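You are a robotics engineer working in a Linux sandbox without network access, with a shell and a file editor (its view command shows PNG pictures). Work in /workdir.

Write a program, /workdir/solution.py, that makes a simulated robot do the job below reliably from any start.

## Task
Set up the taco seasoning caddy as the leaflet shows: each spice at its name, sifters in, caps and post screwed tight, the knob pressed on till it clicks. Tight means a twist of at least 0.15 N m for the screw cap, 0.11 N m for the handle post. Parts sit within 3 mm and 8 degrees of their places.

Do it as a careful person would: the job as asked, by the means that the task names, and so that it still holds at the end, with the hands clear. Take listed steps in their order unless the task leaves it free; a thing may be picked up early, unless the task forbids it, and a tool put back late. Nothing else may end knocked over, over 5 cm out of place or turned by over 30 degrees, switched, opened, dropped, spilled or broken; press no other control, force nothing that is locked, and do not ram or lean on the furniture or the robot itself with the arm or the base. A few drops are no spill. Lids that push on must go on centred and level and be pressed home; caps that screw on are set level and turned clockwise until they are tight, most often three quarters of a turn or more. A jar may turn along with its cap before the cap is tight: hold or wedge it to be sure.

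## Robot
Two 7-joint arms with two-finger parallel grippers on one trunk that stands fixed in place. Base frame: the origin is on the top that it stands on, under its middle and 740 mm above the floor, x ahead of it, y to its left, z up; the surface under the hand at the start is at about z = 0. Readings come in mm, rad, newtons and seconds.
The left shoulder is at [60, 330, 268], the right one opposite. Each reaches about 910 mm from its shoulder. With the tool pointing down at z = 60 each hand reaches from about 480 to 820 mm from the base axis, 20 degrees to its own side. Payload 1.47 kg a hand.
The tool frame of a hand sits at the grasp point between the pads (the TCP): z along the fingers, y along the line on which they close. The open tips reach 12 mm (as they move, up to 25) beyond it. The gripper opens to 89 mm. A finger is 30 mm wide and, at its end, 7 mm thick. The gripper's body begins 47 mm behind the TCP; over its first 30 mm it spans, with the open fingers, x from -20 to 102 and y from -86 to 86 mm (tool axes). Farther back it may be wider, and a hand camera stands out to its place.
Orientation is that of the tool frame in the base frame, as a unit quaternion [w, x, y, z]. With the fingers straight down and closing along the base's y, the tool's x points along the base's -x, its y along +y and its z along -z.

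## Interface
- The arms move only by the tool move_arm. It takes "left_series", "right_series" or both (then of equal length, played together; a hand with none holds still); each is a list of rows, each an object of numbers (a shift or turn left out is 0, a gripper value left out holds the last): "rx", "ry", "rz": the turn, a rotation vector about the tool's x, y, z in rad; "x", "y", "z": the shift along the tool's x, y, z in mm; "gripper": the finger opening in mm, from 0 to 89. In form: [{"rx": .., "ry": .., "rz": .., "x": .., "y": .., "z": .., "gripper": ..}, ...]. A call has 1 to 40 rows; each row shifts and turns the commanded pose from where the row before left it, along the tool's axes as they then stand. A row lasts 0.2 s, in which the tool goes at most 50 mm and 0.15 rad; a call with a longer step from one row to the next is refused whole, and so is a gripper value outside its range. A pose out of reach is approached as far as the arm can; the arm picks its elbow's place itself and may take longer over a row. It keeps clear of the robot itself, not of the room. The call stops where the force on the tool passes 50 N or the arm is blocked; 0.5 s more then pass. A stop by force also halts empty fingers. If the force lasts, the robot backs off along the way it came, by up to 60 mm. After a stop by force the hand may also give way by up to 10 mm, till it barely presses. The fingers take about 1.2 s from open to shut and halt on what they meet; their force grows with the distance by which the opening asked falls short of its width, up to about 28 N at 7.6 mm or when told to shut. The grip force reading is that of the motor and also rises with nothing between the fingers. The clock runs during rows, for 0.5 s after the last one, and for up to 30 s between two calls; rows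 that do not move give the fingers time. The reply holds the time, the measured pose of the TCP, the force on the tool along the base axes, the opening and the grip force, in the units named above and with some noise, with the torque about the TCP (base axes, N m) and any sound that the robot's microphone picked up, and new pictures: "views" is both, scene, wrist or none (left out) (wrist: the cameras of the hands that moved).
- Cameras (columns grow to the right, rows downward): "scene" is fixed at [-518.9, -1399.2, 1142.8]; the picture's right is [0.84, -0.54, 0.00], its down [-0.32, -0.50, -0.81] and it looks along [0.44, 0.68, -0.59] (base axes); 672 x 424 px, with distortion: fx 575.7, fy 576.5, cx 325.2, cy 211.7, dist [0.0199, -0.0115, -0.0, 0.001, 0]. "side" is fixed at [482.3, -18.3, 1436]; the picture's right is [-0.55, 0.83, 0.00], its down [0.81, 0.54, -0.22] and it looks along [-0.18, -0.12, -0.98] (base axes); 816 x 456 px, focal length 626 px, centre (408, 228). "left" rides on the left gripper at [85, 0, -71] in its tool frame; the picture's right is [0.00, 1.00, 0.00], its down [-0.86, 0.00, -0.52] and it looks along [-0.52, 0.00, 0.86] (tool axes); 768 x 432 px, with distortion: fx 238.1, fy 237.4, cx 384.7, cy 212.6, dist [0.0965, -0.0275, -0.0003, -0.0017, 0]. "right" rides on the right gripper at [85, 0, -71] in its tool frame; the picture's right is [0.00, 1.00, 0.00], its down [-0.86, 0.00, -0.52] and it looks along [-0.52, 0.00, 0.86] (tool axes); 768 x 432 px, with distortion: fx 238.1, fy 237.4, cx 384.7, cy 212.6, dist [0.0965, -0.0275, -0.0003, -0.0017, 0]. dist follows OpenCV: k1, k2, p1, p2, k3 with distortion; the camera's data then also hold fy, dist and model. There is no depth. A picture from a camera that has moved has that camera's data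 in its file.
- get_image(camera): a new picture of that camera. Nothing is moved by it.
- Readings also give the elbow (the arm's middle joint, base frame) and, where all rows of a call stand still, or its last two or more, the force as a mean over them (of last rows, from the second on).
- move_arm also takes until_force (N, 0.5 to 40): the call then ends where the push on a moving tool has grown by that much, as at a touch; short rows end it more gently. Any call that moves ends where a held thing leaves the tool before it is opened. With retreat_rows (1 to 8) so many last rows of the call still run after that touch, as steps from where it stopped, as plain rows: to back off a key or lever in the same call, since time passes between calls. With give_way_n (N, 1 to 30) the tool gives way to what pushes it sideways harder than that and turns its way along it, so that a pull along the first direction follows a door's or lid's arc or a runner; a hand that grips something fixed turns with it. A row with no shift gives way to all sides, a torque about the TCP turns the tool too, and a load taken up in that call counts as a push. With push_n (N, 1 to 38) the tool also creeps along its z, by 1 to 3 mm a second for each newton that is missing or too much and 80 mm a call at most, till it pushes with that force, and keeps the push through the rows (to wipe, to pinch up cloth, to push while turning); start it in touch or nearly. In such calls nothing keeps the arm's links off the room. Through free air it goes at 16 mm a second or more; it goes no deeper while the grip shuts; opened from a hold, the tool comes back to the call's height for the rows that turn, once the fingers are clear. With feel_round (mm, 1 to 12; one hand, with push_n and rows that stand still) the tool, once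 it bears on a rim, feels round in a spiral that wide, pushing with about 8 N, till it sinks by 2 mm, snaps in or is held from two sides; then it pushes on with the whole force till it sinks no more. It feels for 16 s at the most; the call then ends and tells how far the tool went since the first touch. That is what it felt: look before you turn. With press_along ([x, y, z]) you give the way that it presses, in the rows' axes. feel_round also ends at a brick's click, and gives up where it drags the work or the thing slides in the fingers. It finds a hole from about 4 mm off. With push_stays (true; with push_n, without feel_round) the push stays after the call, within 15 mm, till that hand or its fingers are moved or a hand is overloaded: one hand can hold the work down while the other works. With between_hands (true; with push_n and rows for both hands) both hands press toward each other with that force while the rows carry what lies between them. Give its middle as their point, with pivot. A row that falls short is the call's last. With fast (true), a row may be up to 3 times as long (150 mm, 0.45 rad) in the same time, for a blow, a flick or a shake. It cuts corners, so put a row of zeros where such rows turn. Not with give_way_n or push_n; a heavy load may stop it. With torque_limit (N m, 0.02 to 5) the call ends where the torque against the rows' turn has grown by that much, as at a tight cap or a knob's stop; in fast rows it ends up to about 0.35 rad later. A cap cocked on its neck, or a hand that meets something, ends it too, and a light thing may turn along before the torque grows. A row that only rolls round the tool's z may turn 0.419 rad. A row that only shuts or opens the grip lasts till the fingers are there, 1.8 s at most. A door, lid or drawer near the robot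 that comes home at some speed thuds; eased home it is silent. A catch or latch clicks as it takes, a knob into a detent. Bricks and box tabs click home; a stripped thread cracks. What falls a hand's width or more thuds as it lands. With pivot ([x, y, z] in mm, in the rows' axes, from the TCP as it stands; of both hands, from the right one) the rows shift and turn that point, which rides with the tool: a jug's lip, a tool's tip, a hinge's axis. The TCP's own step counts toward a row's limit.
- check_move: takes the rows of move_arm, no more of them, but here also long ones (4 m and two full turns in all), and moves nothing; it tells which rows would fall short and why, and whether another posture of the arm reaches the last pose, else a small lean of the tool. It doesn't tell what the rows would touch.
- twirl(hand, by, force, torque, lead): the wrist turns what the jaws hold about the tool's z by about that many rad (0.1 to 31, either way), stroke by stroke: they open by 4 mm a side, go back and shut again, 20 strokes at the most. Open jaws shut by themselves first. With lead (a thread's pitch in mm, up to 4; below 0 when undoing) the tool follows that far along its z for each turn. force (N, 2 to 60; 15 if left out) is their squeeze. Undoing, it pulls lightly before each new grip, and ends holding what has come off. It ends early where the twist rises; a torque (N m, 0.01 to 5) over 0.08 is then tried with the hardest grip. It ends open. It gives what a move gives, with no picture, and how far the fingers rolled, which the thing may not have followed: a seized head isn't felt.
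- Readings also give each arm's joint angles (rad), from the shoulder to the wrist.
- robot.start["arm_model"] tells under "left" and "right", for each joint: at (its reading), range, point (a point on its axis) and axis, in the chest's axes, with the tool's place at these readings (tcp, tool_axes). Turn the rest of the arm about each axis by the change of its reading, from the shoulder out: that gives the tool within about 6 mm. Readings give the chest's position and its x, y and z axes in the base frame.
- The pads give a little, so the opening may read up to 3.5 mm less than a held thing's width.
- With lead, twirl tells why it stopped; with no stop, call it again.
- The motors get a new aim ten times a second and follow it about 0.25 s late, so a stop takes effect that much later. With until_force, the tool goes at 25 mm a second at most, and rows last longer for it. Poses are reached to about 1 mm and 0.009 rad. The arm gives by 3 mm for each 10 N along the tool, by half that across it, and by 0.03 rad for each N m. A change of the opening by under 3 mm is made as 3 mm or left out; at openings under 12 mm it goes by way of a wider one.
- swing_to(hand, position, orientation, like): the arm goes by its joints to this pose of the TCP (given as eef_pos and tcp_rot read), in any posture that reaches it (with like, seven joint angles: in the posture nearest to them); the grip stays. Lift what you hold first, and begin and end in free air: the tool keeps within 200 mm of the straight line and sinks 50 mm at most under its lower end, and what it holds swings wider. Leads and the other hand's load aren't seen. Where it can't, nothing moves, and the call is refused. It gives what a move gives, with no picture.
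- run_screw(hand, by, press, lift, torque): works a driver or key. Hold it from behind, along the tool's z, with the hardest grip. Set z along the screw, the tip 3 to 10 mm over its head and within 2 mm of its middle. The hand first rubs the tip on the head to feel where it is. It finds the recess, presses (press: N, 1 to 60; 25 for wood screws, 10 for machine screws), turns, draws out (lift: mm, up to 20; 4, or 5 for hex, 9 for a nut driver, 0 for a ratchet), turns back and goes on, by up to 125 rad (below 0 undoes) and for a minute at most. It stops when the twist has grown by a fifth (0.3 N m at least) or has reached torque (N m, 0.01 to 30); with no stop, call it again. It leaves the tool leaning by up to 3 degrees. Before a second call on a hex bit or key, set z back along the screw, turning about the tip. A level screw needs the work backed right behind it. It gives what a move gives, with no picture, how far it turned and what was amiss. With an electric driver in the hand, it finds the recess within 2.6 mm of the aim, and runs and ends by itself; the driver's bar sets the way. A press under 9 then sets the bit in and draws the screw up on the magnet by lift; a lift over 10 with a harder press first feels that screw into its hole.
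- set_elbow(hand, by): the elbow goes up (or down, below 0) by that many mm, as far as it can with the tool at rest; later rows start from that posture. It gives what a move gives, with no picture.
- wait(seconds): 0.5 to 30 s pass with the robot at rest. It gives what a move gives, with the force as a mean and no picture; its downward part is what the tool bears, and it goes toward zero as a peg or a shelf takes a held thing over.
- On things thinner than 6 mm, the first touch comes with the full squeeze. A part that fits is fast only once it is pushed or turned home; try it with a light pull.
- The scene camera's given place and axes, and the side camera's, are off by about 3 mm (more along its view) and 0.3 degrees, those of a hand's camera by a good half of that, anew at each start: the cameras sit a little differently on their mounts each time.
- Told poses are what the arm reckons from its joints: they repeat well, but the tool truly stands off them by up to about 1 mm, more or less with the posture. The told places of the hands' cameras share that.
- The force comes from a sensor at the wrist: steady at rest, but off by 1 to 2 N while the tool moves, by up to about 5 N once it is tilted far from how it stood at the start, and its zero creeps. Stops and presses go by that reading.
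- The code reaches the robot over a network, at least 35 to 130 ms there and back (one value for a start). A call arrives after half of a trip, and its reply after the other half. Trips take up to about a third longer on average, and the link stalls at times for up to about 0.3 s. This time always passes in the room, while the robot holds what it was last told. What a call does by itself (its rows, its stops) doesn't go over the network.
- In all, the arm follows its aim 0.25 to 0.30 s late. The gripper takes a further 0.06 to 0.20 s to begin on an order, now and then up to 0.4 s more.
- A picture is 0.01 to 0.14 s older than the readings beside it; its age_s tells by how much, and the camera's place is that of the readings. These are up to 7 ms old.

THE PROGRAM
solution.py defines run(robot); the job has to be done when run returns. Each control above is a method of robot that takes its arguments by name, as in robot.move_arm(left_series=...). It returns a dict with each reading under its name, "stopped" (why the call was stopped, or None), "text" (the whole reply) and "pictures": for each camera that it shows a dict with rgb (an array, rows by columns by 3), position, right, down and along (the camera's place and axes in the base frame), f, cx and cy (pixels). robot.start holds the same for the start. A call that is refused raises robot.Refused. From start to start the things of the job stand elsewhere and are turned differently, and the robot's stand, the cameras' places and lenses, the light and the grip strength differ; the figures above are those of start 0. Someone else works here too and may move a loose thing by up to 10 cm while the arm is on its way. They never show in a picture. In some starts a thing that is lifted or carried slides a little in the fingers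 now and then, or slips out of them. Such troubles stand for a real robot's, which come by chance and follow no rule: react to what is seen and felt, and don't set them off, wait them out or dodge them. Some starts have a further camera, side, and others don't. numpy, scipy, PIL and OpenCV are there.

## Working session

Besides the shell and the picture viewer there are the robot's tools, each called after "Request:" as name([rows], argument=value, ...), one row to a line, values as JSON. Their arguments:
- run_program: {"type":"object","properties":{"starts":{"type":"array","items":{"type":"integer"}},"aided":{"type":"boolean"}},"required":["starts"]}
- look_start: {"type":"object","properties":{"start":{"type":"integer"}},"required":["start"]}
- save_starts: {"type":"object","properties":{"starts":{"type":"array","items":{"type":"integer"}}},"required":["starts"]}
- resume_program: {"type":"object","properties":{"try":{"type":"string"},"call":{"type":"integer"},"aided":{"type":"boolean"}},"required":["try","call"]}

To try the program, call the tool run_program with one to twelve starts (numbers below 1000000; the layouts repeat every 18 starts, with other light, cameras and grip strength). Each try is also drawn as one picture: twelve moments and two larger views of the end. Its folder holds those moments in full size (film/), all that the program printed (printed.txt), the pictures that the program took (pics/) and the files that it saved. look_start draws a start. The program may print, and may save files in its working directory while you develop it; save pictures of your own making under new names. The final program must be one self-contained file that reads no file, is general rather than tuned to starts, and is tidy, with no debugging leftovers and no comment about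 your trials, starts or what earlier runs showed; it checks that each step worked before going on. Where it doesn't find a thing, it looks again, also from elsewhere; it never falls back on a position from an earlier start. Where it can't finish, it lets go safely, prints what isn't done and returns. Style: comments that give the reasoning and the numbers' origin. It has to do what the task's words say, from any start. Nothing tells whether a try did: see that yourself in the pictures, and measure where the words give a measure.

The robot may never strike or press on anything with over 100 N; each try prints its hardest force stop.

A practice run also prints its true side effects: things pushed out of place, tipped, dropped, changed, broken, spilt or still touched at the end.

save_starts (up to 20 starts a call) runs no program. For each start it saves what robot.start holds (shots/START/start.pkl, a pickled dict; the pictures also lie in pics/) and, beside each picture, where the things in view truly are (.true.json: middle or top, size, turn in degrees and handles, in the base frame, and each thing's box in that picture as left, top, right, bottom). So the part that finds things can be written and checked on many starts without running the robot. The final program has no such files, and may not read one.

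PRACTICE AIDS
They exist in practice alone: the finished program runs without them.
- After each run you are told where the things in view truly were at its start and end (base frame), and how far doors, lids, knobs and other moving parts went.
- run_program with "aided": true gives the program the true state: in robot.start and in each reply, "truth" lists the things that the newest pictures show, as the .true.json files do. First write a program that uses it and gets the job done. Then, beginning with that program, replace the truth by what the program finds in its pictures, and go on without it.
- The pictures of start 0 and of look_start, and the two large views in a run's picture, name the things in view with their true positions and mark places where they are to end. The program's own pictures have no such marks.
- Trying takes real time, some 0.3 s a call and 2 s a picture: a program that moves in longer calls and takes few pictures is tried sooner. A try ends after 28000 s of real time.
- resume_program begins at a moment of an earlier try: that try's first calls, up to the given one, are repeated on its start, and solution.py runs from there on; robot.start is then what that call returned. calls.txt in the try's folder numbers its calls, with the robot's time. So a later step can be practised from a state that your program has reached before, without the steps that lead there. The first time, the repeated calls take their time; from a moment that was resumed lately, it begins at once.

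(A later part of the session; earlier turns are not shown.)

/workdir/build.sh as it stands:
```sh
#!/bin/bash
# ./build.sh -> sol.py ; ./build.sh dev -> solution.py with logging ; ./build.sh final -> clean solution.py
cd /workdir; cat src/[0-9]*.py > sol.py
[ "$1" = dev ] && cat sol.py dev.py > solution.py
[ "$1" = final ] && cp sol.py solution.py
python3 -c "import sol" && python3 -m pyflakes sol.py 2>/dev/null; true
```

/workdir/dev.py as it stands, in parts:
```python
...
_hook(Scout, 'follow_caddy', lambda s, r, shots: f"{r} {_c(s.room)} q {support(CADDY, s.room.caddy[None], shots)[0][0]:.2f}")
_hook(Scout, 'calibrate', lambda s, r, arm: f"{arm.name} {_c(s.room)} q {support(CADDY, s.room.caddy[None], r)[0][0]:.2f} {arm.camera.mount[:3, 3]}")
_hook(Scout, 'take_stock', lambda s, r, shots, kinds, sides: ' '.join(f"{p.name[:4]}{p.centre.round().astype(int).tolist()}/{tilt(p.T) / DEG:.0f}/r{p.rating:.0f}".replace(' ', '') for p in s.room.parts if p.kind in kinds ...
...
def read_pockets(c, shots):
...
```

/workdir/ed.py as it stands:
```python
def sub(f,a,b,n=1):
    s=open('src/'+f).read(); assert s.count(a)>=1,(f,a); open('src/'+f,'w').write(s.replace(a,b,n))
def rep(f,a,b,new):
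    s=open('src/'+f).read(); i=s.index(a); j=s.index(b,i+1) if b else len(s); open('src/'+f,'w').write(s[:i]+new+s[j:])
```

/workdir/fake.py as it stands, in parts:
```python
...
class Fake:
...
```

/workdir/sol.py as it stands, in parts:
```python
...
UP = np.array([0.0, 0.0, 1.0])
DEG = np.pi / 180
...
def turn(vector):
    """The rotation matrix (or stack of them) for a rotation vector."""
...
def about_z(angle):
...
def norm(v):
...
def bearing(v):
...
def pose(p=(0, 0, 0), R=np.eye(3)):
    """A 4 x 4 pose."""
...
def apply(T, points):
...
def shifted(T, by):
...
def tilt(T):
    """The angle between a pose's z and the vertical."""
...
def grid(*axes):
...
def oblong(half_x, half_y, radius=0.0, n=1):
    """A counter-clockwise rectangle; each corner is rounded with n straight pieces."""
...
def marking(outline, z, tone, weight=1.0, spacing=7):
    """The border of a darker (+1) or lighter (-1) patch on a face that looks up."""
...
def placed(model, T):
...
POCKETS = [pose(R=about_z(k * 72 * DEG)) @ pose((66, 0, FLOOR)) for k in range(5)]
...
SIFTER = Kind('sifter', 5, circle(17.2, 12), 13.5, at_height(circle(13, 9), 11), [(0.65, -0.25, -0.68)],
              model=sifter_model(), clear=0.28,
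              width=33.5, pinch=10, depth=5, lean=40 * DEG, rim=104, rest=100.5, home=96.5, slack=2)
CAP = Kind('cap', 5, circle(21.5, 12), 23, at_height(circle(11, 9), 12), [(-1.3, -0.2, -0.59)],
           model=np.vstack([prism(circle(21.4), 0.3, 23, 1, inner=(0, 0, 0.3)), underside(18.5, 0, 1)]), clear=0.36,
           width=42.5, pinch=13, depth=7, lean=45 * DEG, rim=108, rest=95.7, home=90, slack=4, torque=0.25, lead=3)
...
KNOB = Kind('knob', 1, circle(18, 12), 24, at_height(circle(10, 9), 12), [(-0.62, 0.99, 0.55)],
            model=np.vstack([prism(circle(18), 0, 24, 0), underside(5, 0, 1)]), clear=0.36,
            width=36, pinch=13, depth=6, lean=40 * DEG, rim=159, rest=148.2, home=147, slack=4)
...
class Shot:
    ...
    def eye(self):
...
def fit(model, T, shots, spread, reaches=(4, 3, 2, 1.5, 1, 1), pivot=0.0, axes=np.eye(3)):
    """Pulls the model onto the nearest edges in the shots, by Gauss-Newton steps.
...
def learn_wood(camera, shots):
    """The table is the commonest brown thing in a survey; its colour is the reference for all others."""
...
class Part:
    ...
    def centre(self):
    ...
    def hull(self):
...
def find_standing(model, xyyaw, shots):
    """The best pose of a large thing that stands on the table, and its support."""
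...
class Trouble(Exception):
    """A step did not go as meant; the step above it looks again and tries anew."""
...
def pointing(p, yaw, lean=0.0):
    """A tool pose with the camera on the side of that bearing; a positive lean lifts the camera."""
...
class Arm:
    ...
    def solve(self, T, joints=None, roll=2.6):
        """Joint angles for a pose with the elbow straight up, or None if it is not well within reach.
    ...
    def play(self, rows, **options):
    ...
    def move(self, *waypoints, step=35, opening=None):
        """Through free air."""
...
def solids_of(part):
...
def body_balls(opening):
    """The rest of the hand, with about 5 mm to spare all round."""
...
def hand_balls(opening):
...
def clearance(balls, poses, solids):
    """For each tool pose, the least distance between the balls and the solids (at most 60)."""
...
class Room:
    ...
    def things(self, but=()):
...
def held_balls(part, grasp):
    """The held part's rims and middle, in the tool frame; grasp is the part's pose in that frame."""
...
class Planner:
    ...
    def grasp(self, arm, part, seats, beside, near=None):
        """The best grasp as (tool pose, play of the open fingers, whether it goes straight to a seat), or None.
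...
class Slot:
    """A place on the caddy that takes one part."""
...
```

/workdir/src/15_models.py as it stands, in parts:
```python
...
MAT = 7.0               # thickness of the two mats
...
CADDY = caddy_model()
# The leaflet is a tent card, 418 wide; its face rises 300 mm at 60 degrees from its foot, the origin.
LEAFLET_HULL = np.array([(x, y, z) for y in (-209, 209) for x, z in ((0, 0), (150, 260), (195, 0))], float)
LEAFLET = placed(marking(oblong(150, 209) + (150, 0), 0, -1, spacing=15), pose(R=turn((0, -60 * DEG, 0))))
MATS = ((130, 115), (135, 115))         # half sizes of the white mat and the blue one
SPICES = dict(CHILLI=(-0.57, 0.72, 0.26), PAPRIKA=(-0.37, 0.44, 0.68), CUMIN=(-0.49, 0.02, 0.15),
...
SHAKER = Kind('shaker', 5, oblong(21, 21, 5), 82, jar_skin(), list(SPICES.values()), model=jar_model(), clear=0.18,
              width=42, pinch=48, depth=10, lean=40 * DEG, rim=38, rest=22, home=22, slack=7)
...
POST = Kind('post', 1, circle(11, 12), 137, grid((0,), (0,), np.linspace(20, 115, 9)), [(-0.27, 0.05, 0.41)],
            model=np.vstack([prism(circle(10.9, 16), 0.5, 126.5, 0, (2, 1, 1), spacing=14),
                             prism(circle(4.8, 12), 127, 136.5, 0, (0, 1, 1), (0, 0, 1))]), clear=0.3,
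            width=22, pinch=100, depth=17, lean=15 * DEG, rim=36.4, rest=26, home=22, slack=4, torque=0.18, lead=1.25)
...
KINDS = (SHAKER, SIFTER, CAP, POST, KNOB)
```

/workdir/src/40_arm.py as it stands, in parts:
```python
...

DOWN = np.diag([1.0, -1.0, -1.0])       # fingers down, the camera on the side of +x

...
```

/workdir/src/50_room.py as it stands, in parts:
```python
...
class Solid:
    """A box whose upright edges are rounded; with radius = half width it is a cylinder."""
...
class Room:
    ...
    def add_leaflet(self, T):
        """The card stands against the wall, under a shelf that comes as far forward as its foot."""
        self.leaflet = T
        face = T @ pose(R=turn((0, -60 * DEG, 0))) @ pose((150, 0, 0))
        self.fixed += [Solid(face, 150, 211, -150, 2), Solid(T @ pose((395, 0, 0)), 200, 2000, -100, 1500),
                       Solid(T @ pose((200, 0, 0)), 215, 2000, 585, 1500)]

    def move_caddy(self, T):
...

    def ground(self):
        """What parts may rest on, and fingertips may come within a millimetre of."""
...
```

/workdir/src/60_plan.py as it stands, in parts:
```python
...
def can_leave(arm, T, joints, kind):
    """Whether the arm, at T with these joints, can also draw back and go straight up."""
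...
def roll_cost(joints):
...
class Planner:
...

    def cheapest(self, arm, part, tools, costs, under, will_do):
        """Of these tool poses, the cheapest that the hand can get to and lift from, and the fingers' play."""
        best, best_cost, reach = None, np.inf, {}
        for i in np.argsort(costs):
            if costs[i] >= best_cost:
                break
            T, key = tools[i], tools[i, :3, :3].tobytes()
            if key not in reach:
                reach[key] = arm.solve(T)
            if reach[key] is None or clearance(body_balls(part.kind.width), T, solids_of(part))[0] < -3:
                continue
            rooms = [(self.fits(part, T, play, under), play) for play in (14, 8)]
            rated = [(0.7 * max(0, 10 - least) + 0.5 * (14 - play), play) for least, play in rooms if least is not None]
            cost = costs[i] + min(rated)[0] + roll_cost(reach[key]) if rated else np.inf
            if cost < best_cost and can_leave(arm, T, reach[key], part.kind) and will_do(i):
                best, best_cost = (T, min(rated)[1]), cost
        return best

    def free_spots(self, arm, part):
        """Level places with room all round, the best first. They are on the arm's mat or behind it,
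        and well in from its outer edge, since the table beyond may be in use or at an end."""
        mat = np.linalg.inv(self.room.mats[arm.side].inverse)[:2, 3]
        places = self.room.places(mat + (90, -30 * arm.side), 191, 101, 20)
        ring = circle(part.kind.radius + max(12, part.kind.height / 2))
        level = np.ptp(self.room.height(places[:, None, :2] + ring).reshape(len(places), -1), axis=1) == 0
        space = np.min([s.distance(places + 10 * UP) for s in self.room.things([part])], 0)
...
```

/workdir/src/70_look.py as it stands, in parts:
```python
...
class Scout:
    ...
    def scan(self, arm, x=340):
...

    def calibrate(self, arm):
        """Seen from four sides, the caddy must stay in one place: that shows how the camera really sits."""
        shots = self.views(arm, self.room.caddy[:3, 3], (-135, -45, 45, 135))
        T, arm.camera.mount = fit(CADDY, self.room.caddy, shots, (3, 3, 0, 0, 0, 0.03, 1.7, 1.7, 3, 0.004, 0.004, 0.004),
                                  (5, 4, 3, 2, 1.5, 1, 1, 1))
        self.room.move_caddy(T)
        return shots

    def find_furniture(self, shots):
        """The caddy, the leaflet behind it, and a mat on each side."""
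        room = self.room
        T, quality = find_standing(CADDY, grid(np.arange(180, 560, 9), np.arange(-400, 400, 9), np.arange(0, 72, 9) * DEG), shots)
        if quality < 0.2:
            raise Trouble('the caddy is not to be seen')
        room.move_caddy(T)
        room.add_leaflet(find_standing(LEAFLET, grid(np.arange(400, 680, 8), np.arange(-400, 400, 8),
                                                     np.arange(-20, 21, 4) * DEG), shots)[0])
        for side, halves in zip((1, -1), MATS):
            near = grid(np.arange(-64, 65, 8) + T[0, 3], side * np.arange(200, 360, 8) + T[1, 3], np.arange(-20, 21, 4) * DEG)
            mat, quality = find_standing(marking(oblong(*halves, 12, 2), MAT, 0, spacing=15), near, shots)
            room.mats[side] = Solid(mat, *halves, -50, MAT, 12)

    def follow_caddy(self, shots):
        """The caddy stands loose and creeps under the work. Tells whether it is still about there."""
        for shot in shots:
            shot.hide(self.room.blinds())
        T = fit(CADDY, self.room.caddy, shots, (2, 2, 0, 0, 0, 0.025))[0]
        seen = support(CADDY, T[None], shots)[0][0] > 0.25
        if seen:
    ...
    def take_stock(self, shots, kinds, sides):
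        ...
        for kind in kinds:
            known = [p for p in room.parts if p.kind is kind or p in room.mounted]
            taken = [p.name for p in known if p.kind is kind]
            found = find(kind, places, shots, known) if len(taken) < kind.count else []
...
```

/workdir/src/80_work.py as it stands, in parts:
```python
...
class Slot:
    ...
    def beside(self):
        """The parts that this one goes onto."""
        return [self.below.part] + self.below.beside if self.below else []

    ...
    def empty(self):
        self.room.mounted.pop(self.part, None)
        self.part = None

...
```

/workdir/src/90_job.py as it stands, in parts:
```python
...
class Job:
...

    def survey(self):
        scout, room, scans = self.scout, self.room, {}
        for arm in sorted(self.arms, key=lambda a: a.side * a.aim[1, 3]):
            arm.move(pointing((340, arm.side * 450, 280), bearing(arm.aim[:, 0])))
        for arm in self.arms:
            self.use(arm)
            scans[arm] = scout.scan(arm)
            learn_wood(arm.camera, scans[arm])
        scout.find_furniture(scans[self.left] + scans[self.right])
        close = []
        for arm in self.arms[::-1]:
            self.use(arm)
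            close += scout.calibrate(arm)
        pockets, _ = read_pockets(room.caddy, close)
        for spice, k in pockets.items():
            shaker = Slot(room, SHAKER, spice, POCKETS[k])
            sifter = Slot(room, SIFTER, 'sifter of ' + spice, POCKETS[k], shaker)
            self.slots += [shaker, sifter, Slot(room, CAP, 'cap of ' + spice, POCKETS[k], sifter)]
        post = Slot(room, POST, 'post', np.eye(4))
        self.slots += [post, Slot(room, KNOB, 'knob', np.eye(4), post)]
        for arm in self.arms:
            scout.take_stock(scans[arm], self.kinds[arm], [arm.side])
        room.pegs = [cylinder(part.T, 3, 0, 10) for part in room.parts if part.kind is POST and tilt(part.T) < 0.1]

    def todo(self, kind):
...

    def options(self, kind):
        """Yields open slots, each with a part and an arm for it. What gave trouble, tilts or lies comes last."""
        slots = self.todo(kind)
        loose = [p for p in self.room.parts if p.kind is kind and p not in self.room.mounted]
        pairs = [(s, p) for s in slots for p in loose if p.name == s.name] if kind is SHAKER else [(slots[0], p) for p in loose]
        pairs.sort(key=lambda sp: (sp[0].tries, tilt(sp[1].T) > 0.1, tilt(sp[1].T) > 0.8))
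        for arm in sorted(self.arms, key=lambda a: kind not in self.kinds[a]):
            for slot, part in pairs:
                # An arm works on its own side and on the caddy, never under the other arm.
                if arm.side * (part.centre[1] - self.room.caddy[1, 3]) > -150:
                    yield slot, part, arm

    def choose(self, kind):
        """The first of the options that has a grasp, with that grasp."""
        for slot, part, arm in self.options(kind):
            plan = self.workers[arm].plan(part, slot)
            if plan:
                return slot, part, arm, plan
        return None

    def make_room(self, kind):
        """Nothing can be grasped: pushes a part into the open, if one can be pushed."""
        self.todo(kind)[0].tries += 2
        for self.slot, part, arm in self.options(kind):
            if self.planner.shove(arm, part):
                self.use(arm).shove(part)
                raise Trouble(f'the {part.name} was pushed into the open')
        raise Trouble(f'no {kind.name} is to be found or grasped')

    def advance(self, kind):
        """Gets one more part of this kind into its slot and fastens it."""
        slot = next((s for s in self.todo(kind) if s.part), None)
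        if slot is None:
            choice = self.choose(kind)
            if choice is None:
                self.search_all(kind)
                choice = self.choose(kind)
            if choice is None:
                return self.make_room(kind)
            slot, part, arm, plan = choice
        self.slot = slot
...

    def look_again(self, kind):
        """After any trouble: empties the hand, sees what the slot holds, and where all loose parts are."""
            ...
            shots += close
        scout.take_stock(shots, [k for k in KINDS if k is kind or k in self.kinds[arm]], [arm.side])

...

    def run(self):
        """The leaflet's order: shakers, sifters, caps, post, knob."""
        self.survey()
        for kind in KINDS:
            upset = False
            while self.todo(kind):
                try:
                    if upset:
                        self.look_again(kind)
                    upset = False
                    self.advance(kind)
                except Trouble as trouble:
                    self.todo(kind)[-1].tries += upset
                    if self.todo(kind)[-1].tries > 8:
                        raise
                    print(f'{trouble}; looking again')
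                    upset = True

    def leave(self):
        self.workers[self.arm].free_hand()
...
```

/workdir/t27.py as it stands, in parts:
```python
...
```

```bash
cd /workdir; python3 - <<'E'
import json,glob
seen=set()
for f in sorted(glob.glob('shots/0/pics/*.true.json')):
    d=json.load(open(f)); d=d if isinstance(d,list) else d.get('things',d)
    for t in d:
        if t['name'] not in seen: seen.add(t['name']); print({k:v for k,v in t.items() if k!='box'})
E
cat > t30.py <<'E'
from tj import *
def model(hw,ang,tone=-1): return placed(marking(oblong(150, hw) + (150, 0), 0, tone, spacing=15), pose(R=turn((0, -ang * DEG, 0))))
ims=[]
for run in ('runs/019_start2004',):
    f=sorted(glob.glob(run+'/s[0-9]*.pkl'))[:19]; job,p=job_at(run,60); S=[shot(x) for x in f]
    for ang in (60,63,66):
        m=model(209,ang); F=fit(m,job.room.leaflet,S[:10],(8,8,0,0,0,.1),(8,6,4,3,2,1))[0]
        ims.append(np.hstack([draw(S[i],[(m,F)],1)[:300,a:a+384] for i,a in ((1,0),(2,0),(4,384),(7,384))]))
cv2.imwrite('tmp/a.png',np.vstack(ims))
E
python3 t30.py
```

```text
{'name': 'chilli shaker', 'centre': [532.0, 62.0, 21.0], 'size': [42.0, 42.0, 82.0], 'yaw': 170.0, 'tilt': 90, 'foot_top_z': [0.0, 42.0]}
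{'name': 'cumin shaker', 'centre': [270.0, 140.0, 48.0], 'size': [42.0, 42.0, 82.0], 'yaw': -93.0, 'tilt': 0, 'foot_top_z': [7.0, 89.0]}
{'name': 'paprika shaker', 'centre': [161.0, 12.0, 41.0], 'size': [42.0, 42.0, 82.0], 'yaw': -120.0, 'tilt': 0, 'foot_top_z': [0.0, 82.0]}
{'name': 'garlic shaker', 'centre': [164.0, 117.0, 41.0], 'size': [42.0, 42.0, 82.0], 'yaw': 19.0, 'tilt': 0, 'foot_top_z': [0.0, 82.0]}
{'name': 'oregano shaker', 'centre': [478.0, -7.0, 48.0], 'size': [42.0, 42.0, 82.0], 'yaw': -153.0, 'tilt': 0, 'foot_top_z': [7.0, 89.0]}
{'name': 'sifter insert', 'centre': [173.0, -367.0, 7.0], 'size': [34.0, 34.0, 13.0], 'yaw': 26.0, 'tilt': 0, 'foot_top_z': [0.0, 13.0]}
{'name': 'screw cap', 'centre': [383.0, -390.0, 19.0], 'size': [43.0, 43.0, 23.0], 'yaw': -90.0, 'tilt': 0, 'foot_top_z': [7.0, 30.0]}
{'name': 'handle post', 'centre': [440.0, 140.0, 76.0], 'size': [22.0, 22.0, 137.0], 'yaw': -90.0, 'tilt': 0, 'foot_top_z': [7.0, 144.0]}
```

View /workdir/tmp/a.png

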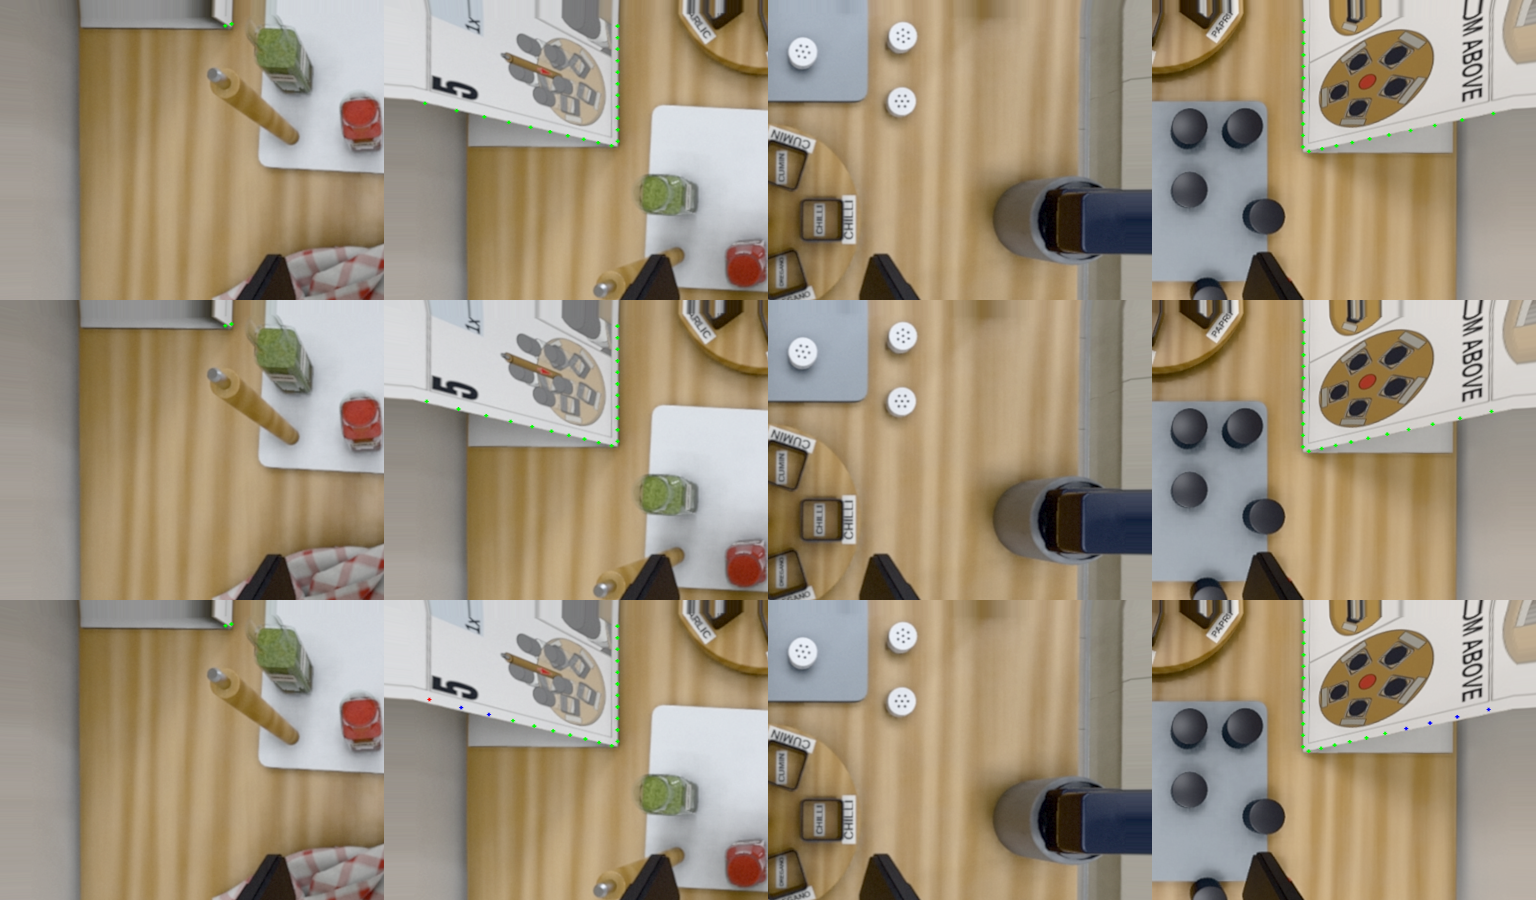

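```bash
cd /workdir; python3 - <<'E'
from ed import *
rep('15_models.py',"# The leaflet is a tent card","MATS =",'''# The leaflet is a tent card, 418 wide; its face rises 300 mm at 62 degrees from its foot, the origin.
LEAFLET_HULL = np.array([(x, y, z) for y in (-209, 209) for x, z in ((0, 0), (141, 265), (195, 0))], float)
LEAFLET_FACE = pose(R=turn((0, -62 * DEG, 0))) @ pose((150, 0, 0))
LEAFLET = placed(marking(oblong(150, 209), 0, -1, spacing=15), LEAFLET_FACE)
''')
sub('50_room.py',"""        face = T @ pose(R=turn((0, -60 * DEG, 0))) @ pose((150, 0, 0))
        self.fixed += [Solid(face, 150,""","""        self.fixed += [Solid(T @ LEAFLET_FACE, 150,""")
rep('70_look.py',"    def find_furniture","    def follow_caddy",'''    def find_furniture(self, shots):
        """The caddy, the leaflet behind it, and a mat on each side. Tells whether all four were found:
        each has a support of 0.4 or more, and a chance line-up of other edges about 0.2."""
        room = self.room
        caddy, quality = find_standing(CADDY, grid(np.arange(180, 560, 9), np.arange(-400, 400, 9), np.arange(0, 72, 9) * DEG), shots)

        def near_caddy(model, x, y):
            around = grid(np.arange(-80, 81, 8) + x, np.arange(-96, 97, 8) + y, np.arange(-20, 21, 4) * DEG)
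            return find_standing(model, around + (*caddy[:2, 3], 0), shots)

        leaflet = near_caddy(LEAFLET, 200, 0)
        mats = [near_caddy(marking(oblong(*halves, 12, 2), MAT, 0, spacing=15), 0, side * 280) for side, halves in MATS.items()]
        if min(quality, *(q for _, q in (leaflet, *mats))) < 0.27:
            return False
        room.move_caddy(caddy)
        room.add_leaflet(leaflet[0])
        room.mats = {side: Solid(T, *MATS[side], -50, MAT, 12) for side, (T, _) in zip(MATS, mats)}
        return True

''')
sub('15_models.py',"MATS = ((130, 115), (135, 115))         # half sizes of the white mat and the blue one","MATS = {1: (130, 115), -1: (135, 115)}  # half sizes of the white mat, on the left, and of the blue one")
sub('70_look.py',"""            known = [p for p in room.parts if p.kind is kind or p in room.mounted]
""","""            known = [*room.mounted, *room.loose(kind)]
""")
sub('50_room.py',"    def ground(self):",'''    def loose(self, kind):
        return [part for part in self.parts if part.kind is kind and part not in self.mounted]

    def strays(self, kind):
        """The loose parts that have fallen onto the caddy, in the way of the work."""
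        return [part for part in self.loose(kind) if norm(part.centre[:2] - self.caddy[:2, 3]) < 110]

    def ground(self):''')
rep('90_job.py',"    def survey(self):","        for spice, k in pockets.items():",'''    def survey(self):
        scout, room, scans = self.scout, self.room, {arm: [] for arm in self.arms}
        for arm in sorted(self.arms, key=lambda a: a.side * a.aim[1, 3]):
            arm.move(pointing((340, arm.side * 450, 280), bearing(arm.aim[:, 0])))
        for x in (340, 280, 400):
            for arm in self.arms:
                self.use(arm)
                scans[arm] += scout.scan(arm, x)
                learn_wood(arm.camera, scans[arm])
            if scout.find_furniture(scans[self.left] + scans[self.right]):
                break
        else:
            raise Trouble('the caddy, the leaflet or a mat is not to be seen')
        close = []
        for angles in ((-135, -45, 45, 135), (-90, 0, 90, 180)):
            for arm in sorted(self.arms, key=lambda a: a is not self.arm):
                self.use(arm)
                close += scout.calibrate(arm, angles)
            pockets, margin = read_pockets(room.caddy, close)
            if margin > 0.3:        # five labels clearly seen win by about 0.7
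                break
        else:
            raise Trouble('the names on the caddy cannot be read')
''')
sub('70_look.py',"def calibrate(self, arm):","def calibrate(self, arm, angles):")
sub('70_look.py',"self.room.caddy[:3, 3], (-135, -45, 45, 135))","self.room.caddy[:3, 3], angles)")
sub('70_look.py',"""        T, arm.camera.mount = fit(CADDY, self.room.caddy, shots, (3, 3, 0, 0, 0, 0.03, 1.7, 1.7, 3, 0.004, 0.004, 0.004),
                                  (5, 4, 3, 2, 1.5, 1, 1, 1))
""","""        T, change = fit(CADDY, self.room.caddy, shots, (3, 3, 0, 0, 0, 0.03, 1.7, 1.7, 3, 0.004, 0.004, 0.004),
                        (5, 4, 3, 2, 1.5, 1, 1, 1))
        arm.camera.mount = change @ arm.camera.mount
""")
rep('90_job.py',"    def options(self, kind):","    def look_again",'''    def options(self, kind):
        """Yields open slots, each with a part and an arm for it. What has fallen onto the caddy has to
        go first; what gave trouble, tilts or lies comes last."""
        slots, loose = self.todo(kind), self.room.strays(kind) or self.room.loose(kind)
        pairs = [(s, p) for s in slots for p in loose if p.name == s.name] if kind is SHAKER else [(slots[0], p) for p in loose]
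        pairs.sort(key=lambda sp: (sp[0].tries, tilt(sp[1].T) > 0.1, tilt(sp[1].T) > 0.8))
        for arm in sorted(self.arms, key=lambda a: kind not in self.kinds[a]):
            for slot, part in pairs:
                # An arm works on its own side and on the caddy, never under the other arm.
                if arm.side * (part.centre[1] - self.room.caddy[1, 3]) > -150:
                    yield slot, part, arm

    def choose(self, kind):
        """The first of the options that has a grasp, with that grasp."""
        for slot, part, arm in self.options(kind):
            plan = self.workers[arm].plan(part, slot)
            if plan:
                return slot, part, arm, plan
        return None

    def make_room(self, kind):
        """Nothing can be grasped: pushes a part into the open, or takes away a shaker that hems it in."""
        self.todo(kind)[0].tries += 1
        for self.slot, part, arm in self.options(kind):
            if self.planner.shove(arm, part):
                self.use(arm).shove(part)
                raise Trouble(f'the {part.name} was pushed into the open')
        for _, part, arm in self.options(kind) if self.room.strays(kind) else ():
            shakers = [s for s in self.slots if s.kind is SHAKER and s.done]
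            for slot in sorted(shakers, key=lambda s: norm((s.part.centre - part.centre)[:2]))[:3]:
                if self.take_out(slot, arm):
                    raise Trouble(f'the {slot.name} was taken out to get at the {part.name}')
        raise Trouble(f'no {kind.name} is to be found or grasped')

    def riders(self, slot):
        """The finished slots on top of this one."""
        return [s for s in self.slots if s.done and s.place is slot.place and s.kind.home > slot.kind.home]

    def take_out(self, slot, arm):
        """Sets a shaker on the table with whatever is on it, if it can be grasped."""
        shaker, room = slot.part, self.room
        riders = [s.part for s in self.riders(slot)]
        room.parts = [p for p in room.parts if p not in riders]
        plan = self.workers[arm].plan(shaker, slot)
        if plan is None:
            room.parts += riders
            return False
        self.slot = slot
        slot.empty()
        worker = self.use(arm)
        worker.pick(shaker, slot, plan)
        worker.lay_down()
        return True

    def advance(self, kind):
        """Gets one more part of this kind into its slot and fastens it."""
        # Shakers that were taken out go back as soon as the part that was among them is on the table.
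        dug_out = kind is not SHAKER and self.todo(SHAKER)
        if dug_out and not self.room.strays(kind):
            return self.advance(SHAKER)
        slot = next((s for s in self.todo(kind) if s.part), None)
        if slot is None:
            choice = self.choose(kind)
            if choice is None and not dug_out:
                self.search_all(kind)
                choice = self.choose(kind)
            if choice is None:
                return self.make_room(kind)
            slot, part, arm, plan = choice
        self.slot = slot
        slot.tries += 1
        if slot.part is None:
            worker = self.use(arm)
            if not worker.pick(part, slot, plan) or dug_out:
                worker.lay_down()
                raise Trouble(f'the {part.name} was set down for a better grasp')
            worker.insert(slot)
            if kind is POST:
                worker.start_thread(kind.torque)
            worker.let_go()
            slot.fill(part, worker.inspect(slot))
        self.workers[self.arm].fasten(slot)
        for rider in self.riders(slot):
            rider.fill(rider.part, rider.kind.home)

''')
sub('80_work.py',"""        self.room.mounted.pop(self.part, None)
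        self.part = None""","""        self.room.mounted.pop(self.part, None)
        self.part, self.done = None, False""")
sub('90_job.py',"[k for k in KINDS if k is kind or k in self.kinds[arm]]","[k for k in KINDS if k is kind or k in self.kinds[arm] or self.todo(k) and k is SHAKER]")
rep('90_job.py',"    def run(self):","    def leave",'''    def run(self):
        """The leaflet's order: shakers, sifters, caps, post, knob."""
        self.survey()
        for kind in KINDS:
            upset, troubles = False, 0
            while self.todo(kind):
                try:
                    if upset:
                        self.look_again(kind)
                    upset, left = False, len(self.todo(kind))
                    self.advance(kind)
                    troubles *= len(self.todo(kind)) == left
                except Trouble as trouble:
                    upset, troubles = True, troubles + 1
                    if troubles > 12:
                        raise
                    print(f'{trouble}; looking again')

''')
sub('90_job.py',"""        except Trouble as trouble:
            print(f'Stopped: {trouble}')""","""        except Exception as trouble:        # whatever it was, the hand is still to be emptied and drawn clear
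            print(f'Stopped: {trouble}')""")
sub('90_job.py',"        self.todo(kind)[0].tries += 1\n","")
E
sed -i 's/lambda s, r, arm: f"{arm.name} {_c(s.room)} q/lambda s, r, arm, angles: f"{arm.name} {_c(s.room)} q/' dev.py
./build.sh; python3 t27.py | cut -c1-110 | head -30; cat fake.py t12.py
```

```text
016_start0 0.53 0.56 0.57 0.60 [[6.0, 264.0], [5.0, -265.0]] [188.  -6.]
016_start3 0.55 0.62 0.59 0.62 [[12.0, 273.0], [5.0, -265.0]] [186.  -1.]
016_start5 0.56 0.52 0.64 0.63 [[5.0, 266.0], [5.0, -265.0]] [168.  -2.]
016_start7 0.46 0.45 0.43 0.56 [[5.0, 264.0], [5.0, -266.0]] [170. -28.]
016_start8 0.48 0.60 0.59 0.64 [[6.0, 263.0], [4.0, -264.0]] [185. -27.]
018_start0 0.53 0.56 0.58 0.60 [[6.0, 264.0], [5.0, -265.0]] [188.  -6.]
018_start1009 0.49 0.59 0.57 0.53 [[5.0, 265.0], [4.0, -264.0]] [188.  -0.]
018_start1010 0.59 0.63 0.61 0.53 [[4.0, 265.0], [5.0, -264.0]] [186.   0.]
018_start1012 0.38 0.68 0.45 0.55 [[7.0, 264.0], [4.0, -264.0]] [180.  27.]
018_start1015 0.55 0.47 0.56 0.70 [[4.0, 265.0], [5.0, -265.0]] [171. -26.]
018_start3 0.57 0.66 0.61 0.62 [[12.0, 273.0], [5.0, -264.0]] [186.  -1.]
018_start8 0.47 0.60 0.59 0.66 [[6.0, 263.0], [4.0, -264.0]] [185. -26.]
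019_start18 0.51 0.42 0.54 0.58 [[5.0, 265.0], [5.0, -265.0]] [189.  -5.]
019_start20 0.52 0.63 0.50 0.54 [[7.0, 265.0], [4.0, -265.0]] [186.   1.]
019_start2003 0.53 0.61 0.65 0.51 [[6.0, 264.0], [5.0, -265.0]] [167.  -4.]
019_start2004 0.59 0.68 0.76 0.63 [[19.0, 275.0], [5.0, -265.0]] [190.  -5.]
019_start2008 0.57 0.65 0.67 0.58 [[7.0, 279.0], [5.0, -265.0]] [179. -32.]
019_start2013 0.56 0.63 0.72 0.57 [[7.0, 267.0], [5.0, -264.0]] [177.  -7.]
019_start27 0.54 0.62 0.50 0.62 [[1.0, 274.0], [5.0, -265.0]] [187.  -0.]
# kinematic stand-in for the robot: runs Worker.pick / lay_down / carry without pictures
from tj import *
class Fake:
    Refused=type('R',(Exception,),{})
    def __init__(s,job): s.job=job; s.worst={}; s.q={}
    def note(s,arm,T):
        room=s.job.room; but=[s.part]
        c=clearance(hand_balls(arm.opening),T,room.things(but)+room.ground())[0]; s.worst['clear']=min(s.worst.get('clear',99),c)
    def put(s,arm,T,q):
        x,y,z,w=Rotation.from_matrix(T[:3,:3]).as_quat(); h=arm.name
        return {h+'_eef_pos':T[:3,3].copy(),h+'_tcp_rot':[w,x,y,z],h+'_joint angles':q,'text':'','stopped':None}
    def move_arm(s,**k):
        h='left' if 'left_series' in k else 'right'; arm=getattr(s.job,h); T=arm.tool; q=arm.joints; w=arm.opening
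        for r in k[h+'_series']:
            T=T@pose([r.get(a,0) for a in 'xyz'],turn([r.get('r'+a,0) for a in 'xyz'])); w=r.get('gripper',w)
            q2=arm.solve(T,q,3.1)
            if q2 is None: s.worst['lost']=s.worst.get('lost',0)+1
            else: q=q2
            if 'until_force' not in k: s.note(arm,T)
        rep=s.put(arm,T,q); rep[h+'_gripper_width']=max(w,s.part.kind.width); return rep
    def swing_to(s,hand,position,orientation,like):
        arm=getattr(s.job,hand); w,x,y,z=orientation; return s.put(arm,pose(position,Rotation.from_quat((x,y,z,w)).as_matrix()),np.array(like))
def chain(job,part,arm,slot):
    f=Fake(job); f.part=part; arm.robot=f; arm.look=lambda:None; job.scout.refit=lambda *a:None
    w=job.workers[arm]; out=[]; t=time.time(); set_tool(job,arm.name,pointing((300,arm.side*580,240),arm.side*30*DEG),opening=60)
    def feel(shift,force): arm.move(shifted(arm.aim,(-20*UP if arm.held else shift))); return False
    arm.feel=feel
    try:
      for step in range(6):
        plan=w.plan(part,slot)
        if plan is None: raise Trouble('NONE')
        straight=w.pick(part,slot,plan); T=arm.tool; grasp=arm.held[1]
        out.append(f"L{lean_of(grasp)/DEG:.0f} sl{180-tilt(T)/DEG:.0f} j{arm.joints[6]:.1f}")
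        if straight:
            w.carry([shifted(g,(part.kind.rim+14-part.kind.rest)*UP) for g in w.planner.settings(arm,part,grasp,slot.seats(part.kind.rest),slot.beside,gap=-2)])
            arm.held=None; job.scout.park(arm)
            return True,out+[str({k:round(float(v),1) for k,v in f.worst.items()})],time.time()-t
        w.lay_down(); out[-1]+=f" >{part.centre[:2].round()} t{tilt(part.T)/DEG:.0f} j{arm.joints[6]:.1f}"
        part.T=shifted(part.T,(job.room.height(part.centre[:2])[0]-part.hull[:,2].min())*UP)
        if tilt(part.T)<0.8: part.T=pose((*part.centre[:2],job.room.height(part.centre[:2])[0]),about_z(bearing(part.T[:,1])))
        n=len(job.scout.views(arm,arm.tool[:3,3]*(1,1,0))),len(job.scout.scan(arm))
        if n!=(2,5): out[-1]+=f' views{n}'
    except Trouble as e: out.append(str(e))
    return False,out,time.time()-t
# Monte Carlo: one fallen part in mid job
from fake import *
rng=np.random.default_rng(int(sys.argv[1])); N=int(sys.argv[2]); kinds=[KD[k] for k in sys.argv[3].split(',')]
for it in range(N):
    run=rng.choice(['016_start0','016_start3','016_start8','016_start5','016_start7','014_start4'])
    job,p=job_at('runs/'+run,50); room=job.room; kind=kinds[it%len(kinds)]
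    room.parts=[q for q in room.parts if q not in room.mounted]; room.mounted={}
    slots=[]
    for k in range(5):
        a=Slot(room,SHAKER,'j',POCKETS[k]); b=Slot(room,SIFTER,'s',POCKETS[k],a); slots+=[a,b,Slot(room,CAP,'c',POCKETS[k],b)]
    a=Slot(room,POST,'p',np.eye(4)); slots+=[a,Slot(room,KNOB,'k',np.eye(4),a)]
    for kk in KINDS:
        ss=[s for s in slots if s.kind is kk]; ps=[q for q in room.parts if q.kind is kk]; rng.shuffle(ss); rng.shuffle(ps)
        ps+=[Part(kk,np.eye(4)) for _ in range(len(ss)-len(ps))]
        for s,q in list(zip(ss,ps))[:-1 if kk is kind else None]: s.fill(q,kk.home)
        if kk is kind: slot,part=ss[-1],ps[len(ss)-1]; break
    arm=job.left if kind in (SHAKER,POST) else job.right
    mode=rng.choice(['lying'] if kind in (SHAKER,POST) else ['flip','flip','lying','up'])
    while True:
        xy=room.caddy[:2,3]+(rng.uniform(-190,190),arm.side*rng.uniform(140,400))
        R=about_z(rng.uniform(0,6.3))@turn((0,dict(lying=90,flip=180,up=0)[mode]*DEG,0))
        part.T=pose((*xy,room.height(xy)[0])-R@kind.middle*(1,1,0)-UP*(kind.hull@R[2]).min(),R)
        pts=held_balls(part,part.T)
        if np.ptp(room.height(pts[:,:2]))==0 and clearance(pts,np.eye(4),room.things([part]))[0]>3 and min(s.distance(part.centre) for s in room.things([part]))>kind.radius: break
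    near=min(s.distance(part.centre) for s in room.things([part])); d=norm(xy-arm.base)
    ok,out,tt=chain(job,part,arm,slot)
    print('OK ' if ok else 'BAD',run[-1],kind.name,mode,xy.round(),f'near {near:.0f} d {d:.0f} {tt:.0f}s',' | '.join(out),flush=True)
```

```bash
cd /workdir; python3 - <<'E'
from ed import *
rep('90_job.py',"    def run(self):","    def leave",'''    def run(self):
        """The leaflet's order: shakers, sifters, caps, post, knob."""
        self.survey()
        for kind in KINDS:
            upset, patience = False, 28
            while self.todo(kind):
                try:
                    if upset:
                        self.look_again(kind)
                    upset = False
                    self.advance(kind)
                except Trouble as trouble:
                    # Righting one fallen part may take four rounds; a fruitless search is hardly worth more than three.
                    upset, patience = True, patience - (8 if isinstance(trouble, Lost) else 1)
                    if patience < 0:
                        raise
                    print(f'{trouble}; looking again')

''')
sub('90_job.py',"raise Trouble(f'no {kind.name} is to be found or grasped')","raise Lost(f'no {kind.name} is to be found or grasped')")
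sub('40_arm.py',"DOWN = np.diag",'''class Lost(Trouble):
    """A part that is still needed cannot be found, or cannot be got at."""


DOWN = np.diag''')
E
./build.sh; cat > t31.py <<'E'
# Monte Carlo: a part fallen in among the shakers
from fake import *
rng=np.random.default_rng(int(sys.argv[1])); N=int(sys.argv[2]); kinds=[KD[k] for k in sys.argv[3].split(',')]
for it in range(N):
    run=rng.choice(['016_start0','016_start3','016_start8','016_start5','016_start7'])
    job,p=job_at('runs/'+run,50); room=job.room; kind=kinds[it%len(kinds)]
    room.parts=[q for q in room.parts if q not in room.mounted]; room.mounted={}
    slots=[]
    for k in range(5):
        a=Slot(room,SHAKER,'j%d'%k,POCKETS[k]); b=Slot(room,SIFTER,'s',POCKETS[k],a); slots+=[a,b,Slot(room,CAP,'c',POCKETS[k],b)]
    a=Slot(room,POST,'p',np.eye(4)); slots+=[a,Slot(room,KNOB,'k',np.eye(4),a)]; job.slots=slots
    for kk in KINDS:
        ss=[s for s in slots if s.kind is kk]; ps=[q for q in room.parts if q.kind is kk]; rng.shuffle(ss); rng.shuffle(ps)
        ps+=[Part(kk,np.eye(4)) for _ in range(len(ss)-len(ps))]
        for s,q in list(zip(ss,ps))[:-1 if kk is kind else None]: s.fill(q,kk.home); s.done=True
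        if kk is kind: slot,part=ss[-1],ps[len(ss)-1]; break
    arm=job.left if kind in (SHAKER,POST) else job.right
    if part not in room.parts: room.parts.append(part)
    while True:
        r,a=rng.uniform(0,105),rng.uniform(0,6.3); xy=room.caddy[:2,3]+r*np.array([np.cos(a),np.sin(a)])
        tl=rng.choice([20,25,30,80,100] if kind is POST else [0,180,90,20,45,160])
        R=about_z(rng.uniform(0,6.3))@turn((0,tl*DEG,0))
        part.T=pose((*xy,22)-R@kind.middle*(1,1,0)-UP*(kind.hull@R[2]).min(),R)
        for up in range(0,17,2):
            pts=held_balls(part,shifted(part.T,up*UP)); pts=np.vstack([pts,np.c_[apply(shifted(part.T,up*UP),np.outer(np.linspace(kind.radius,kind.height-kind.radius,12) if not kind.flat else [kind.height/2],UP)),np.full(1 if kind.flat else 12,min(kind.radius,kind.height/2))]])
            if clearance(pts,np.eye(4),room.things([part]))[0]>-0.5: break
        else: continue
        part.T=shifted(part.T,up*UP); break
    f=Fake(job); arm.robot=f; arm.look=lambda:None; job.scout.refit=lambda *a:None; job.arm=arm
    w=job.workers[arm]; w.check_hold=lambda s:None; t=time.time(); set_tool(job,arm.name,pointing((300,arm.side*580,240),arm.side*30*DEG),opening=60)
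    def feel(shift,force): arm.move(shifted(arm.aim,(-20*UP if arm.held else shift))); return False
    arm.feel=feel; out=[]; ok=False
    op=w.pick
    def pick(p,*a): f.part=p; return op(p,*a)
    w.pick=pick; w.shove=lambda p:None
    for step in range(5):
        try:
            c=job.choose(kind)
            if c:
                if c[2] is not arm: out.append('other arm'); ok=True; break
                st=w.pick(part,slot,c[3]); out.append(f'grasp slant {180-tilt(arm.tool)/DEG:.0f} st {st}'); w.lay_down(); ok=True; break
            job.make_room(kind)
        except Trouble as e:
            out.append(str(e)[4:22])
            if 'taken out' not in str(e): ok='pushed' in str(e); break
    print('OK ' if ok else 'BAD',run[-1],kind.name,f'r{r:.0f} a{a/DEG:.0f} tilt {tl} up {up}',f'{time.time()-t:.0f}s',' | '.join(out),{k:round(float(v),1) for k,v in f.worst.items()},flush=True)
E
(OMP_NUM_THREADS=1 timeout 550 python3 t31.py 1 12 sifter,cap > tmp/o1 2>&1 &  OMP_NUM_THREADS=1 timeout 550 python3 t31.py 2 12 post,knob,cap > tmp/o2 2>&1; wait); cat tmp/o1 tmp/o2
```

```text
OK  8 sifter r3 a272 tilt 160 up 10 41s j3 was taken out t | grasp slant 12 st False {'clear': 1.0}
OK  8 cap r17 a350 tilt 90 up 12 24s j4 was taken out t | grasp slant 10 st False {'clear': 2.2}
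OK  8 sifter r27 a303 tilt 20 up 8 94s j4 was taken out t | grasp slant 5 st True {'clear': 1.4}
OK  8 cap r94 a153 tilt 20 up 10 26s grasp slant 17 st True {'clear': 1.0}
OK  8 sifter r7 a298 tilt 45 up 4 78s j4 was taken out t | grasp slant 14 st True {'clear': 1.0}
OK  0 cap r21 a360 tilt 90 up 0 38s j4 was taken out t | j0 was taken out t | j3 was taken out t | grasp slant 5 st False {'clear': 1.0}
OK  0 sifter r21 a102 tilt 90 up 0 9s j1 was taken out t | grasp slant 55 st True {'clear': 1.0}
Traceback (most recent call last):
  File "/workdir/t31.py", line 38, in <module>
    c=job.choose(kind)
  File "/workdir/sol.py", line 1750, in choose
    plan = self.workers[arm].plan(part, slot)
  File "/workdir/sol.py", line 1423, in plan
    return self.planner.grasp(self.arm, part, slot.seats(part.kind.rest), slot.beside, near)
           ~~~~~~~~~~~~~~~~~~^^^^^^^^^^^^^^^^^^^^^^^^^^^^^^^^^^^^^^^^^^^^^^^^^^^^^^^^^^^^^^^
  File "/workdir/sol.py", line 1048, in grasp
    under = [p for p in beside if norm(p.centre[:2] - part.centre[:2]) < 30]
                                       ^^^^^^^^
AttributeError: 'NoneType' object has no attribute 'centre'
OK  7 post r102 a247 tilt 80 up 0 5s grasp slant 10 st False {'clear': 5.0}
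OK  0 knob r88 a139 tilt 90 up 0 10s grasp slant 35 st False {'clear': -6.3}
OK  5 cap r12 a21 tilt 20 up 4 195s j0 was taken out t | j4 was taken out t | grasp slant 8 st True {'clear': 1.0}
OK  7 post r11 a1 tilt 20 up 0 2s grasp slant 20 st True {'clear': 8.7}
OK  7 knob r104 a348 tilt 45 up 0 18s grasp slant 41 st True {'clear': 2.6}
OK  7 cap r99 a223 tilt 45 up 0 65s j3 was taken out t | grasp slant 0 st True {'clear': 1.0}
OK  0 post r5 a188 tilt 25 up 0 2s grasp slant 25 st True {'clear': 9.2}
OK  3 knob r25 a60 tilt 90 up 0 14s j0 was taken out t | j1 was taken out t | other arm {'clear': 10.0}
OK  8 cap r96 a295 tilt 180 up 0 5s grasp slant 45 st False {'clear': 2.1}
OK  3 post r104 a266 tilt 30 up 0 2s grasp slant 30 st True {'clear': 10.5}
OK  0 knob r87 a134 tilt 0 up 16 25s grasp slant 5 st True {'clear': 4.8}
```

```bash
cd /workdir; python3 - <<'E'
from ed import *
sub('80_work.py',"return [self.below.part] + self.below.beside if self.below else []","return [self.below.part] + self.below.beside if self.below and self.below.part else []")
rep('60_plan.py',"    def cheapest(","    def free_spots",'''    def cheapest(self, arm, part, tools, costs, under, will_do):
        """Of these tool poses, the cheapest that the hand can get to and lift from, and the fingers' play."""
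        best, best_cost, reach, width = None, np.inf, {}, part.kind.width
        order = np.argsort(costs)[:np.isfinite(costs).sum()]
        for block in (order[i:i + 200] for i in range(0, len(order), 200)):
            # Testing many at once for plain collisions is far quicker than the full test of each.
            block = block[costs[block] < best_cost]
            block = block[(clearance(hand_balls(width + 8), tools[block], self.room.things([part, *under])) > 1.5)
                          & (clearance(body_balls(width), tools[block], solids_of(part)) > -3)]
            for i in block:
                T, key = tools[i], tools[i, :3, :3].tobytes()
                if costs[i] >= best_cost:
                    return best
                if key not in reach:
                    reach[key] = arm.solve(T)
                if reach[key] is None:
                    continue
                rooms = [(self.fits(part, T, play, under), play) for play in (14, 8)]
                rated = [(0.7 * max(0, 10 - least) + 0.5 * (14 - play), play) for least, play in rooms if least is not None]
                cost = costs[i] + min(rated)[0] + roll_cost(reach[key]) if rated else np.inf
                if cost < best_cost and can_leave(arm, T, reach[key], part.kind) and will_do(i):
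                    best, best_cost = (T, min(rated)[1]), cost
        return best

''')
s=open('fake.py').read()
s=s.replace("s.worst['clear']=min(s.worst.get('clear',99),c)","s.worst['clear']=min(s.worst.get('clear',99),c)\n        if c<-1: import traceback; print('   HIT',round(c,1),T[:3,3].round(),[f.name for f in traceback.extract_stack()[-8:-4]])")
open('fake.py','w').write(s)
E
./build.sh; (OMP_NUM_THREADS=1 timeout 550 python3 t31.py 1 16 sifter,cap > tmp/o1 2>&1 &  OMP_NUM_THREADS=1 timeout 550 python3 t31.py 2 16 post,knob,cap > tmp/o2 2>&1; wait); cat tmp/o1 tmp/o2
```

```text
OK  8 sifter r3 a272 tilt 160 up 10 5s j3 was taken out t | grasp slant 12 st False {'clear': 1.0}
OK  8 cap r17 a350 tilt 90 up 12 5s j4 was taken out t | grasp slant 10 st False {'clear': 2.2}
OK  8 sifter r27 a303 tilt 20 up 8 6s j4 was taken out t | grasp slant 5 st True {'clear': 1.4}
OK  8 cap r94 a153 tilt 20 up 10 5s grasp slant 17 st True {'clear': 1.0}
OK  8 sifter r7 a298 tilt 45 up 4 5s j4 was taken out t | grasp slant 14 st True {'clear': 1.0}
OK  0 cap r21 a360 tilt 90 up 0 6s j4 was taken out t | j0 was taken out t | j3 was taken out t | grasp slant 5 st False {'clear': 1.0}
OK  0 sifter r21 a102 tilt 90 up 0 4s j1 was taken out t | grasp slant 55 st True {'clear': 1.0}
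OK  5 cap r14 a183 tilt 180 up 8 13s j2 was taken out t | j3 was taken out t | grasp slant 50 st False {'clear': 2.7, 'lost': 1.0}
BAD 7 sifter r88 a141 tilt 180 up 0 14s j1 was taken out t | j2 was taken out t | j0 was taken out t | j3 was taken out t | j4 was taken out t {'clear': 11.7}
OK  0 cap r102 a103 tilt 90 up 14 4s grasp slant 10 st False {'clear': 1.0}
OK  7 sifter r30 a283 tilt 45 up 0 6s j3 was taken out t | grasp slant 0 st False {'clear': 1.8}
OK  3 cap r5 a63 tilt 45 up 2 10s j0 was taken out t | j1 was taken out t | grasp slant 11 st True {'clear': 1.0}
BAD 0 sifter r9 a78 tilt 90 up 2 6s j1 was taken out t | j0 was taken out t | j2 was taken out t | j4 was taken out t | j3 was taken out t {'clear': 10.4}
OK  0 cap r12 a168 tilt 0 up 12 11s j2 was taken out t | grasp slant 5 st True {'clear': 1.9}
OK  5 sifter r7 a60 tilt 160 up 8 7s j0 was taken out t | j1 was taken out t | grasp slant 10 st False {'clear': 1.0}
OK  3 cap r99 a234 tilt 90 up 16 250s grasp slant 60 st True {'clear': 6.8}
OK  7 post r102 a247 tilt 80 up 0 3s grasp slant 10 st False {'clear': 5.0}
   HIT -2.6 [277. -80. 156.] ['<module>', 'pick', 'pick', 'move']
   HIT -6.3 [261. -98. 136.] ['<module>', 'pick', 'pick', 'move']
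   HIT -3.8 [ 245. -117.  117.] ['<module>', 'pick', 'pick', 'move']
OK  0 knob r88 a139 tilt 90 up 0 3s grasp slant 35 st False {'clear': -6.3}
OK  5 cap r12 a21 tilt 20 up 4 11s j0 was taken out t | j4 was taken out t | grasp slant 8 st True {'clear': 1.0}
OK  7 post r11 a1 tilt 20 up 0 3s grasp slant 20 st True {'clear': 8.7}
OK  7 knob r104 a348 tilt 45 up 0 2s grasp slant 41 st True {'clear': 2.6}
OK  7 cap r99 a223 tilt 45 up 0 10s j3 was taken out t | grasp slant 0 st True {'clear': 1.0}
OK  0 post r5 a188 tilt 25 up 0 2s grasp slant 25 st True {'clear': 9.2}
OK  3 knob r25 a60 tilt 90 up 0 4s j0 was taken out t | j1 was taken out t | other arm {'clear': 10.0}
OK  8 cap r96 a295 tilt 180 up 0 2s grasp slant 45 st False {'clear': 2.1}
OK  3 post r104 a266 tilt 30 up 0 2s grasp slant 30 st True {'clear': 10.5}
OK  0 knob r87 a134 tilt 0 up 16 3s grasp slant 5 st True {'clear': 4.8}
OK  8 cap r9 a148 tilt 0 up 14 12s j2 was taken out t | grasp slant 5 st True {'clear': 2.2}
OK  0 post r94 a64 tilt 20 up 0 1s grasp slant 20 st True {'clear': 8.1}
OK  8 knob r97 a218 tilt 90 up 0 0s other arm {}
OK  0 cap r17 a246 tilt 45 up 0 4s j3 was taken out t | grasp slant 11 st True {'clear': 2.0}
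OK  8 post r15 a79 tilt 25 up 10 2s grasp slant 25 st True {'clear': 10.5}
```

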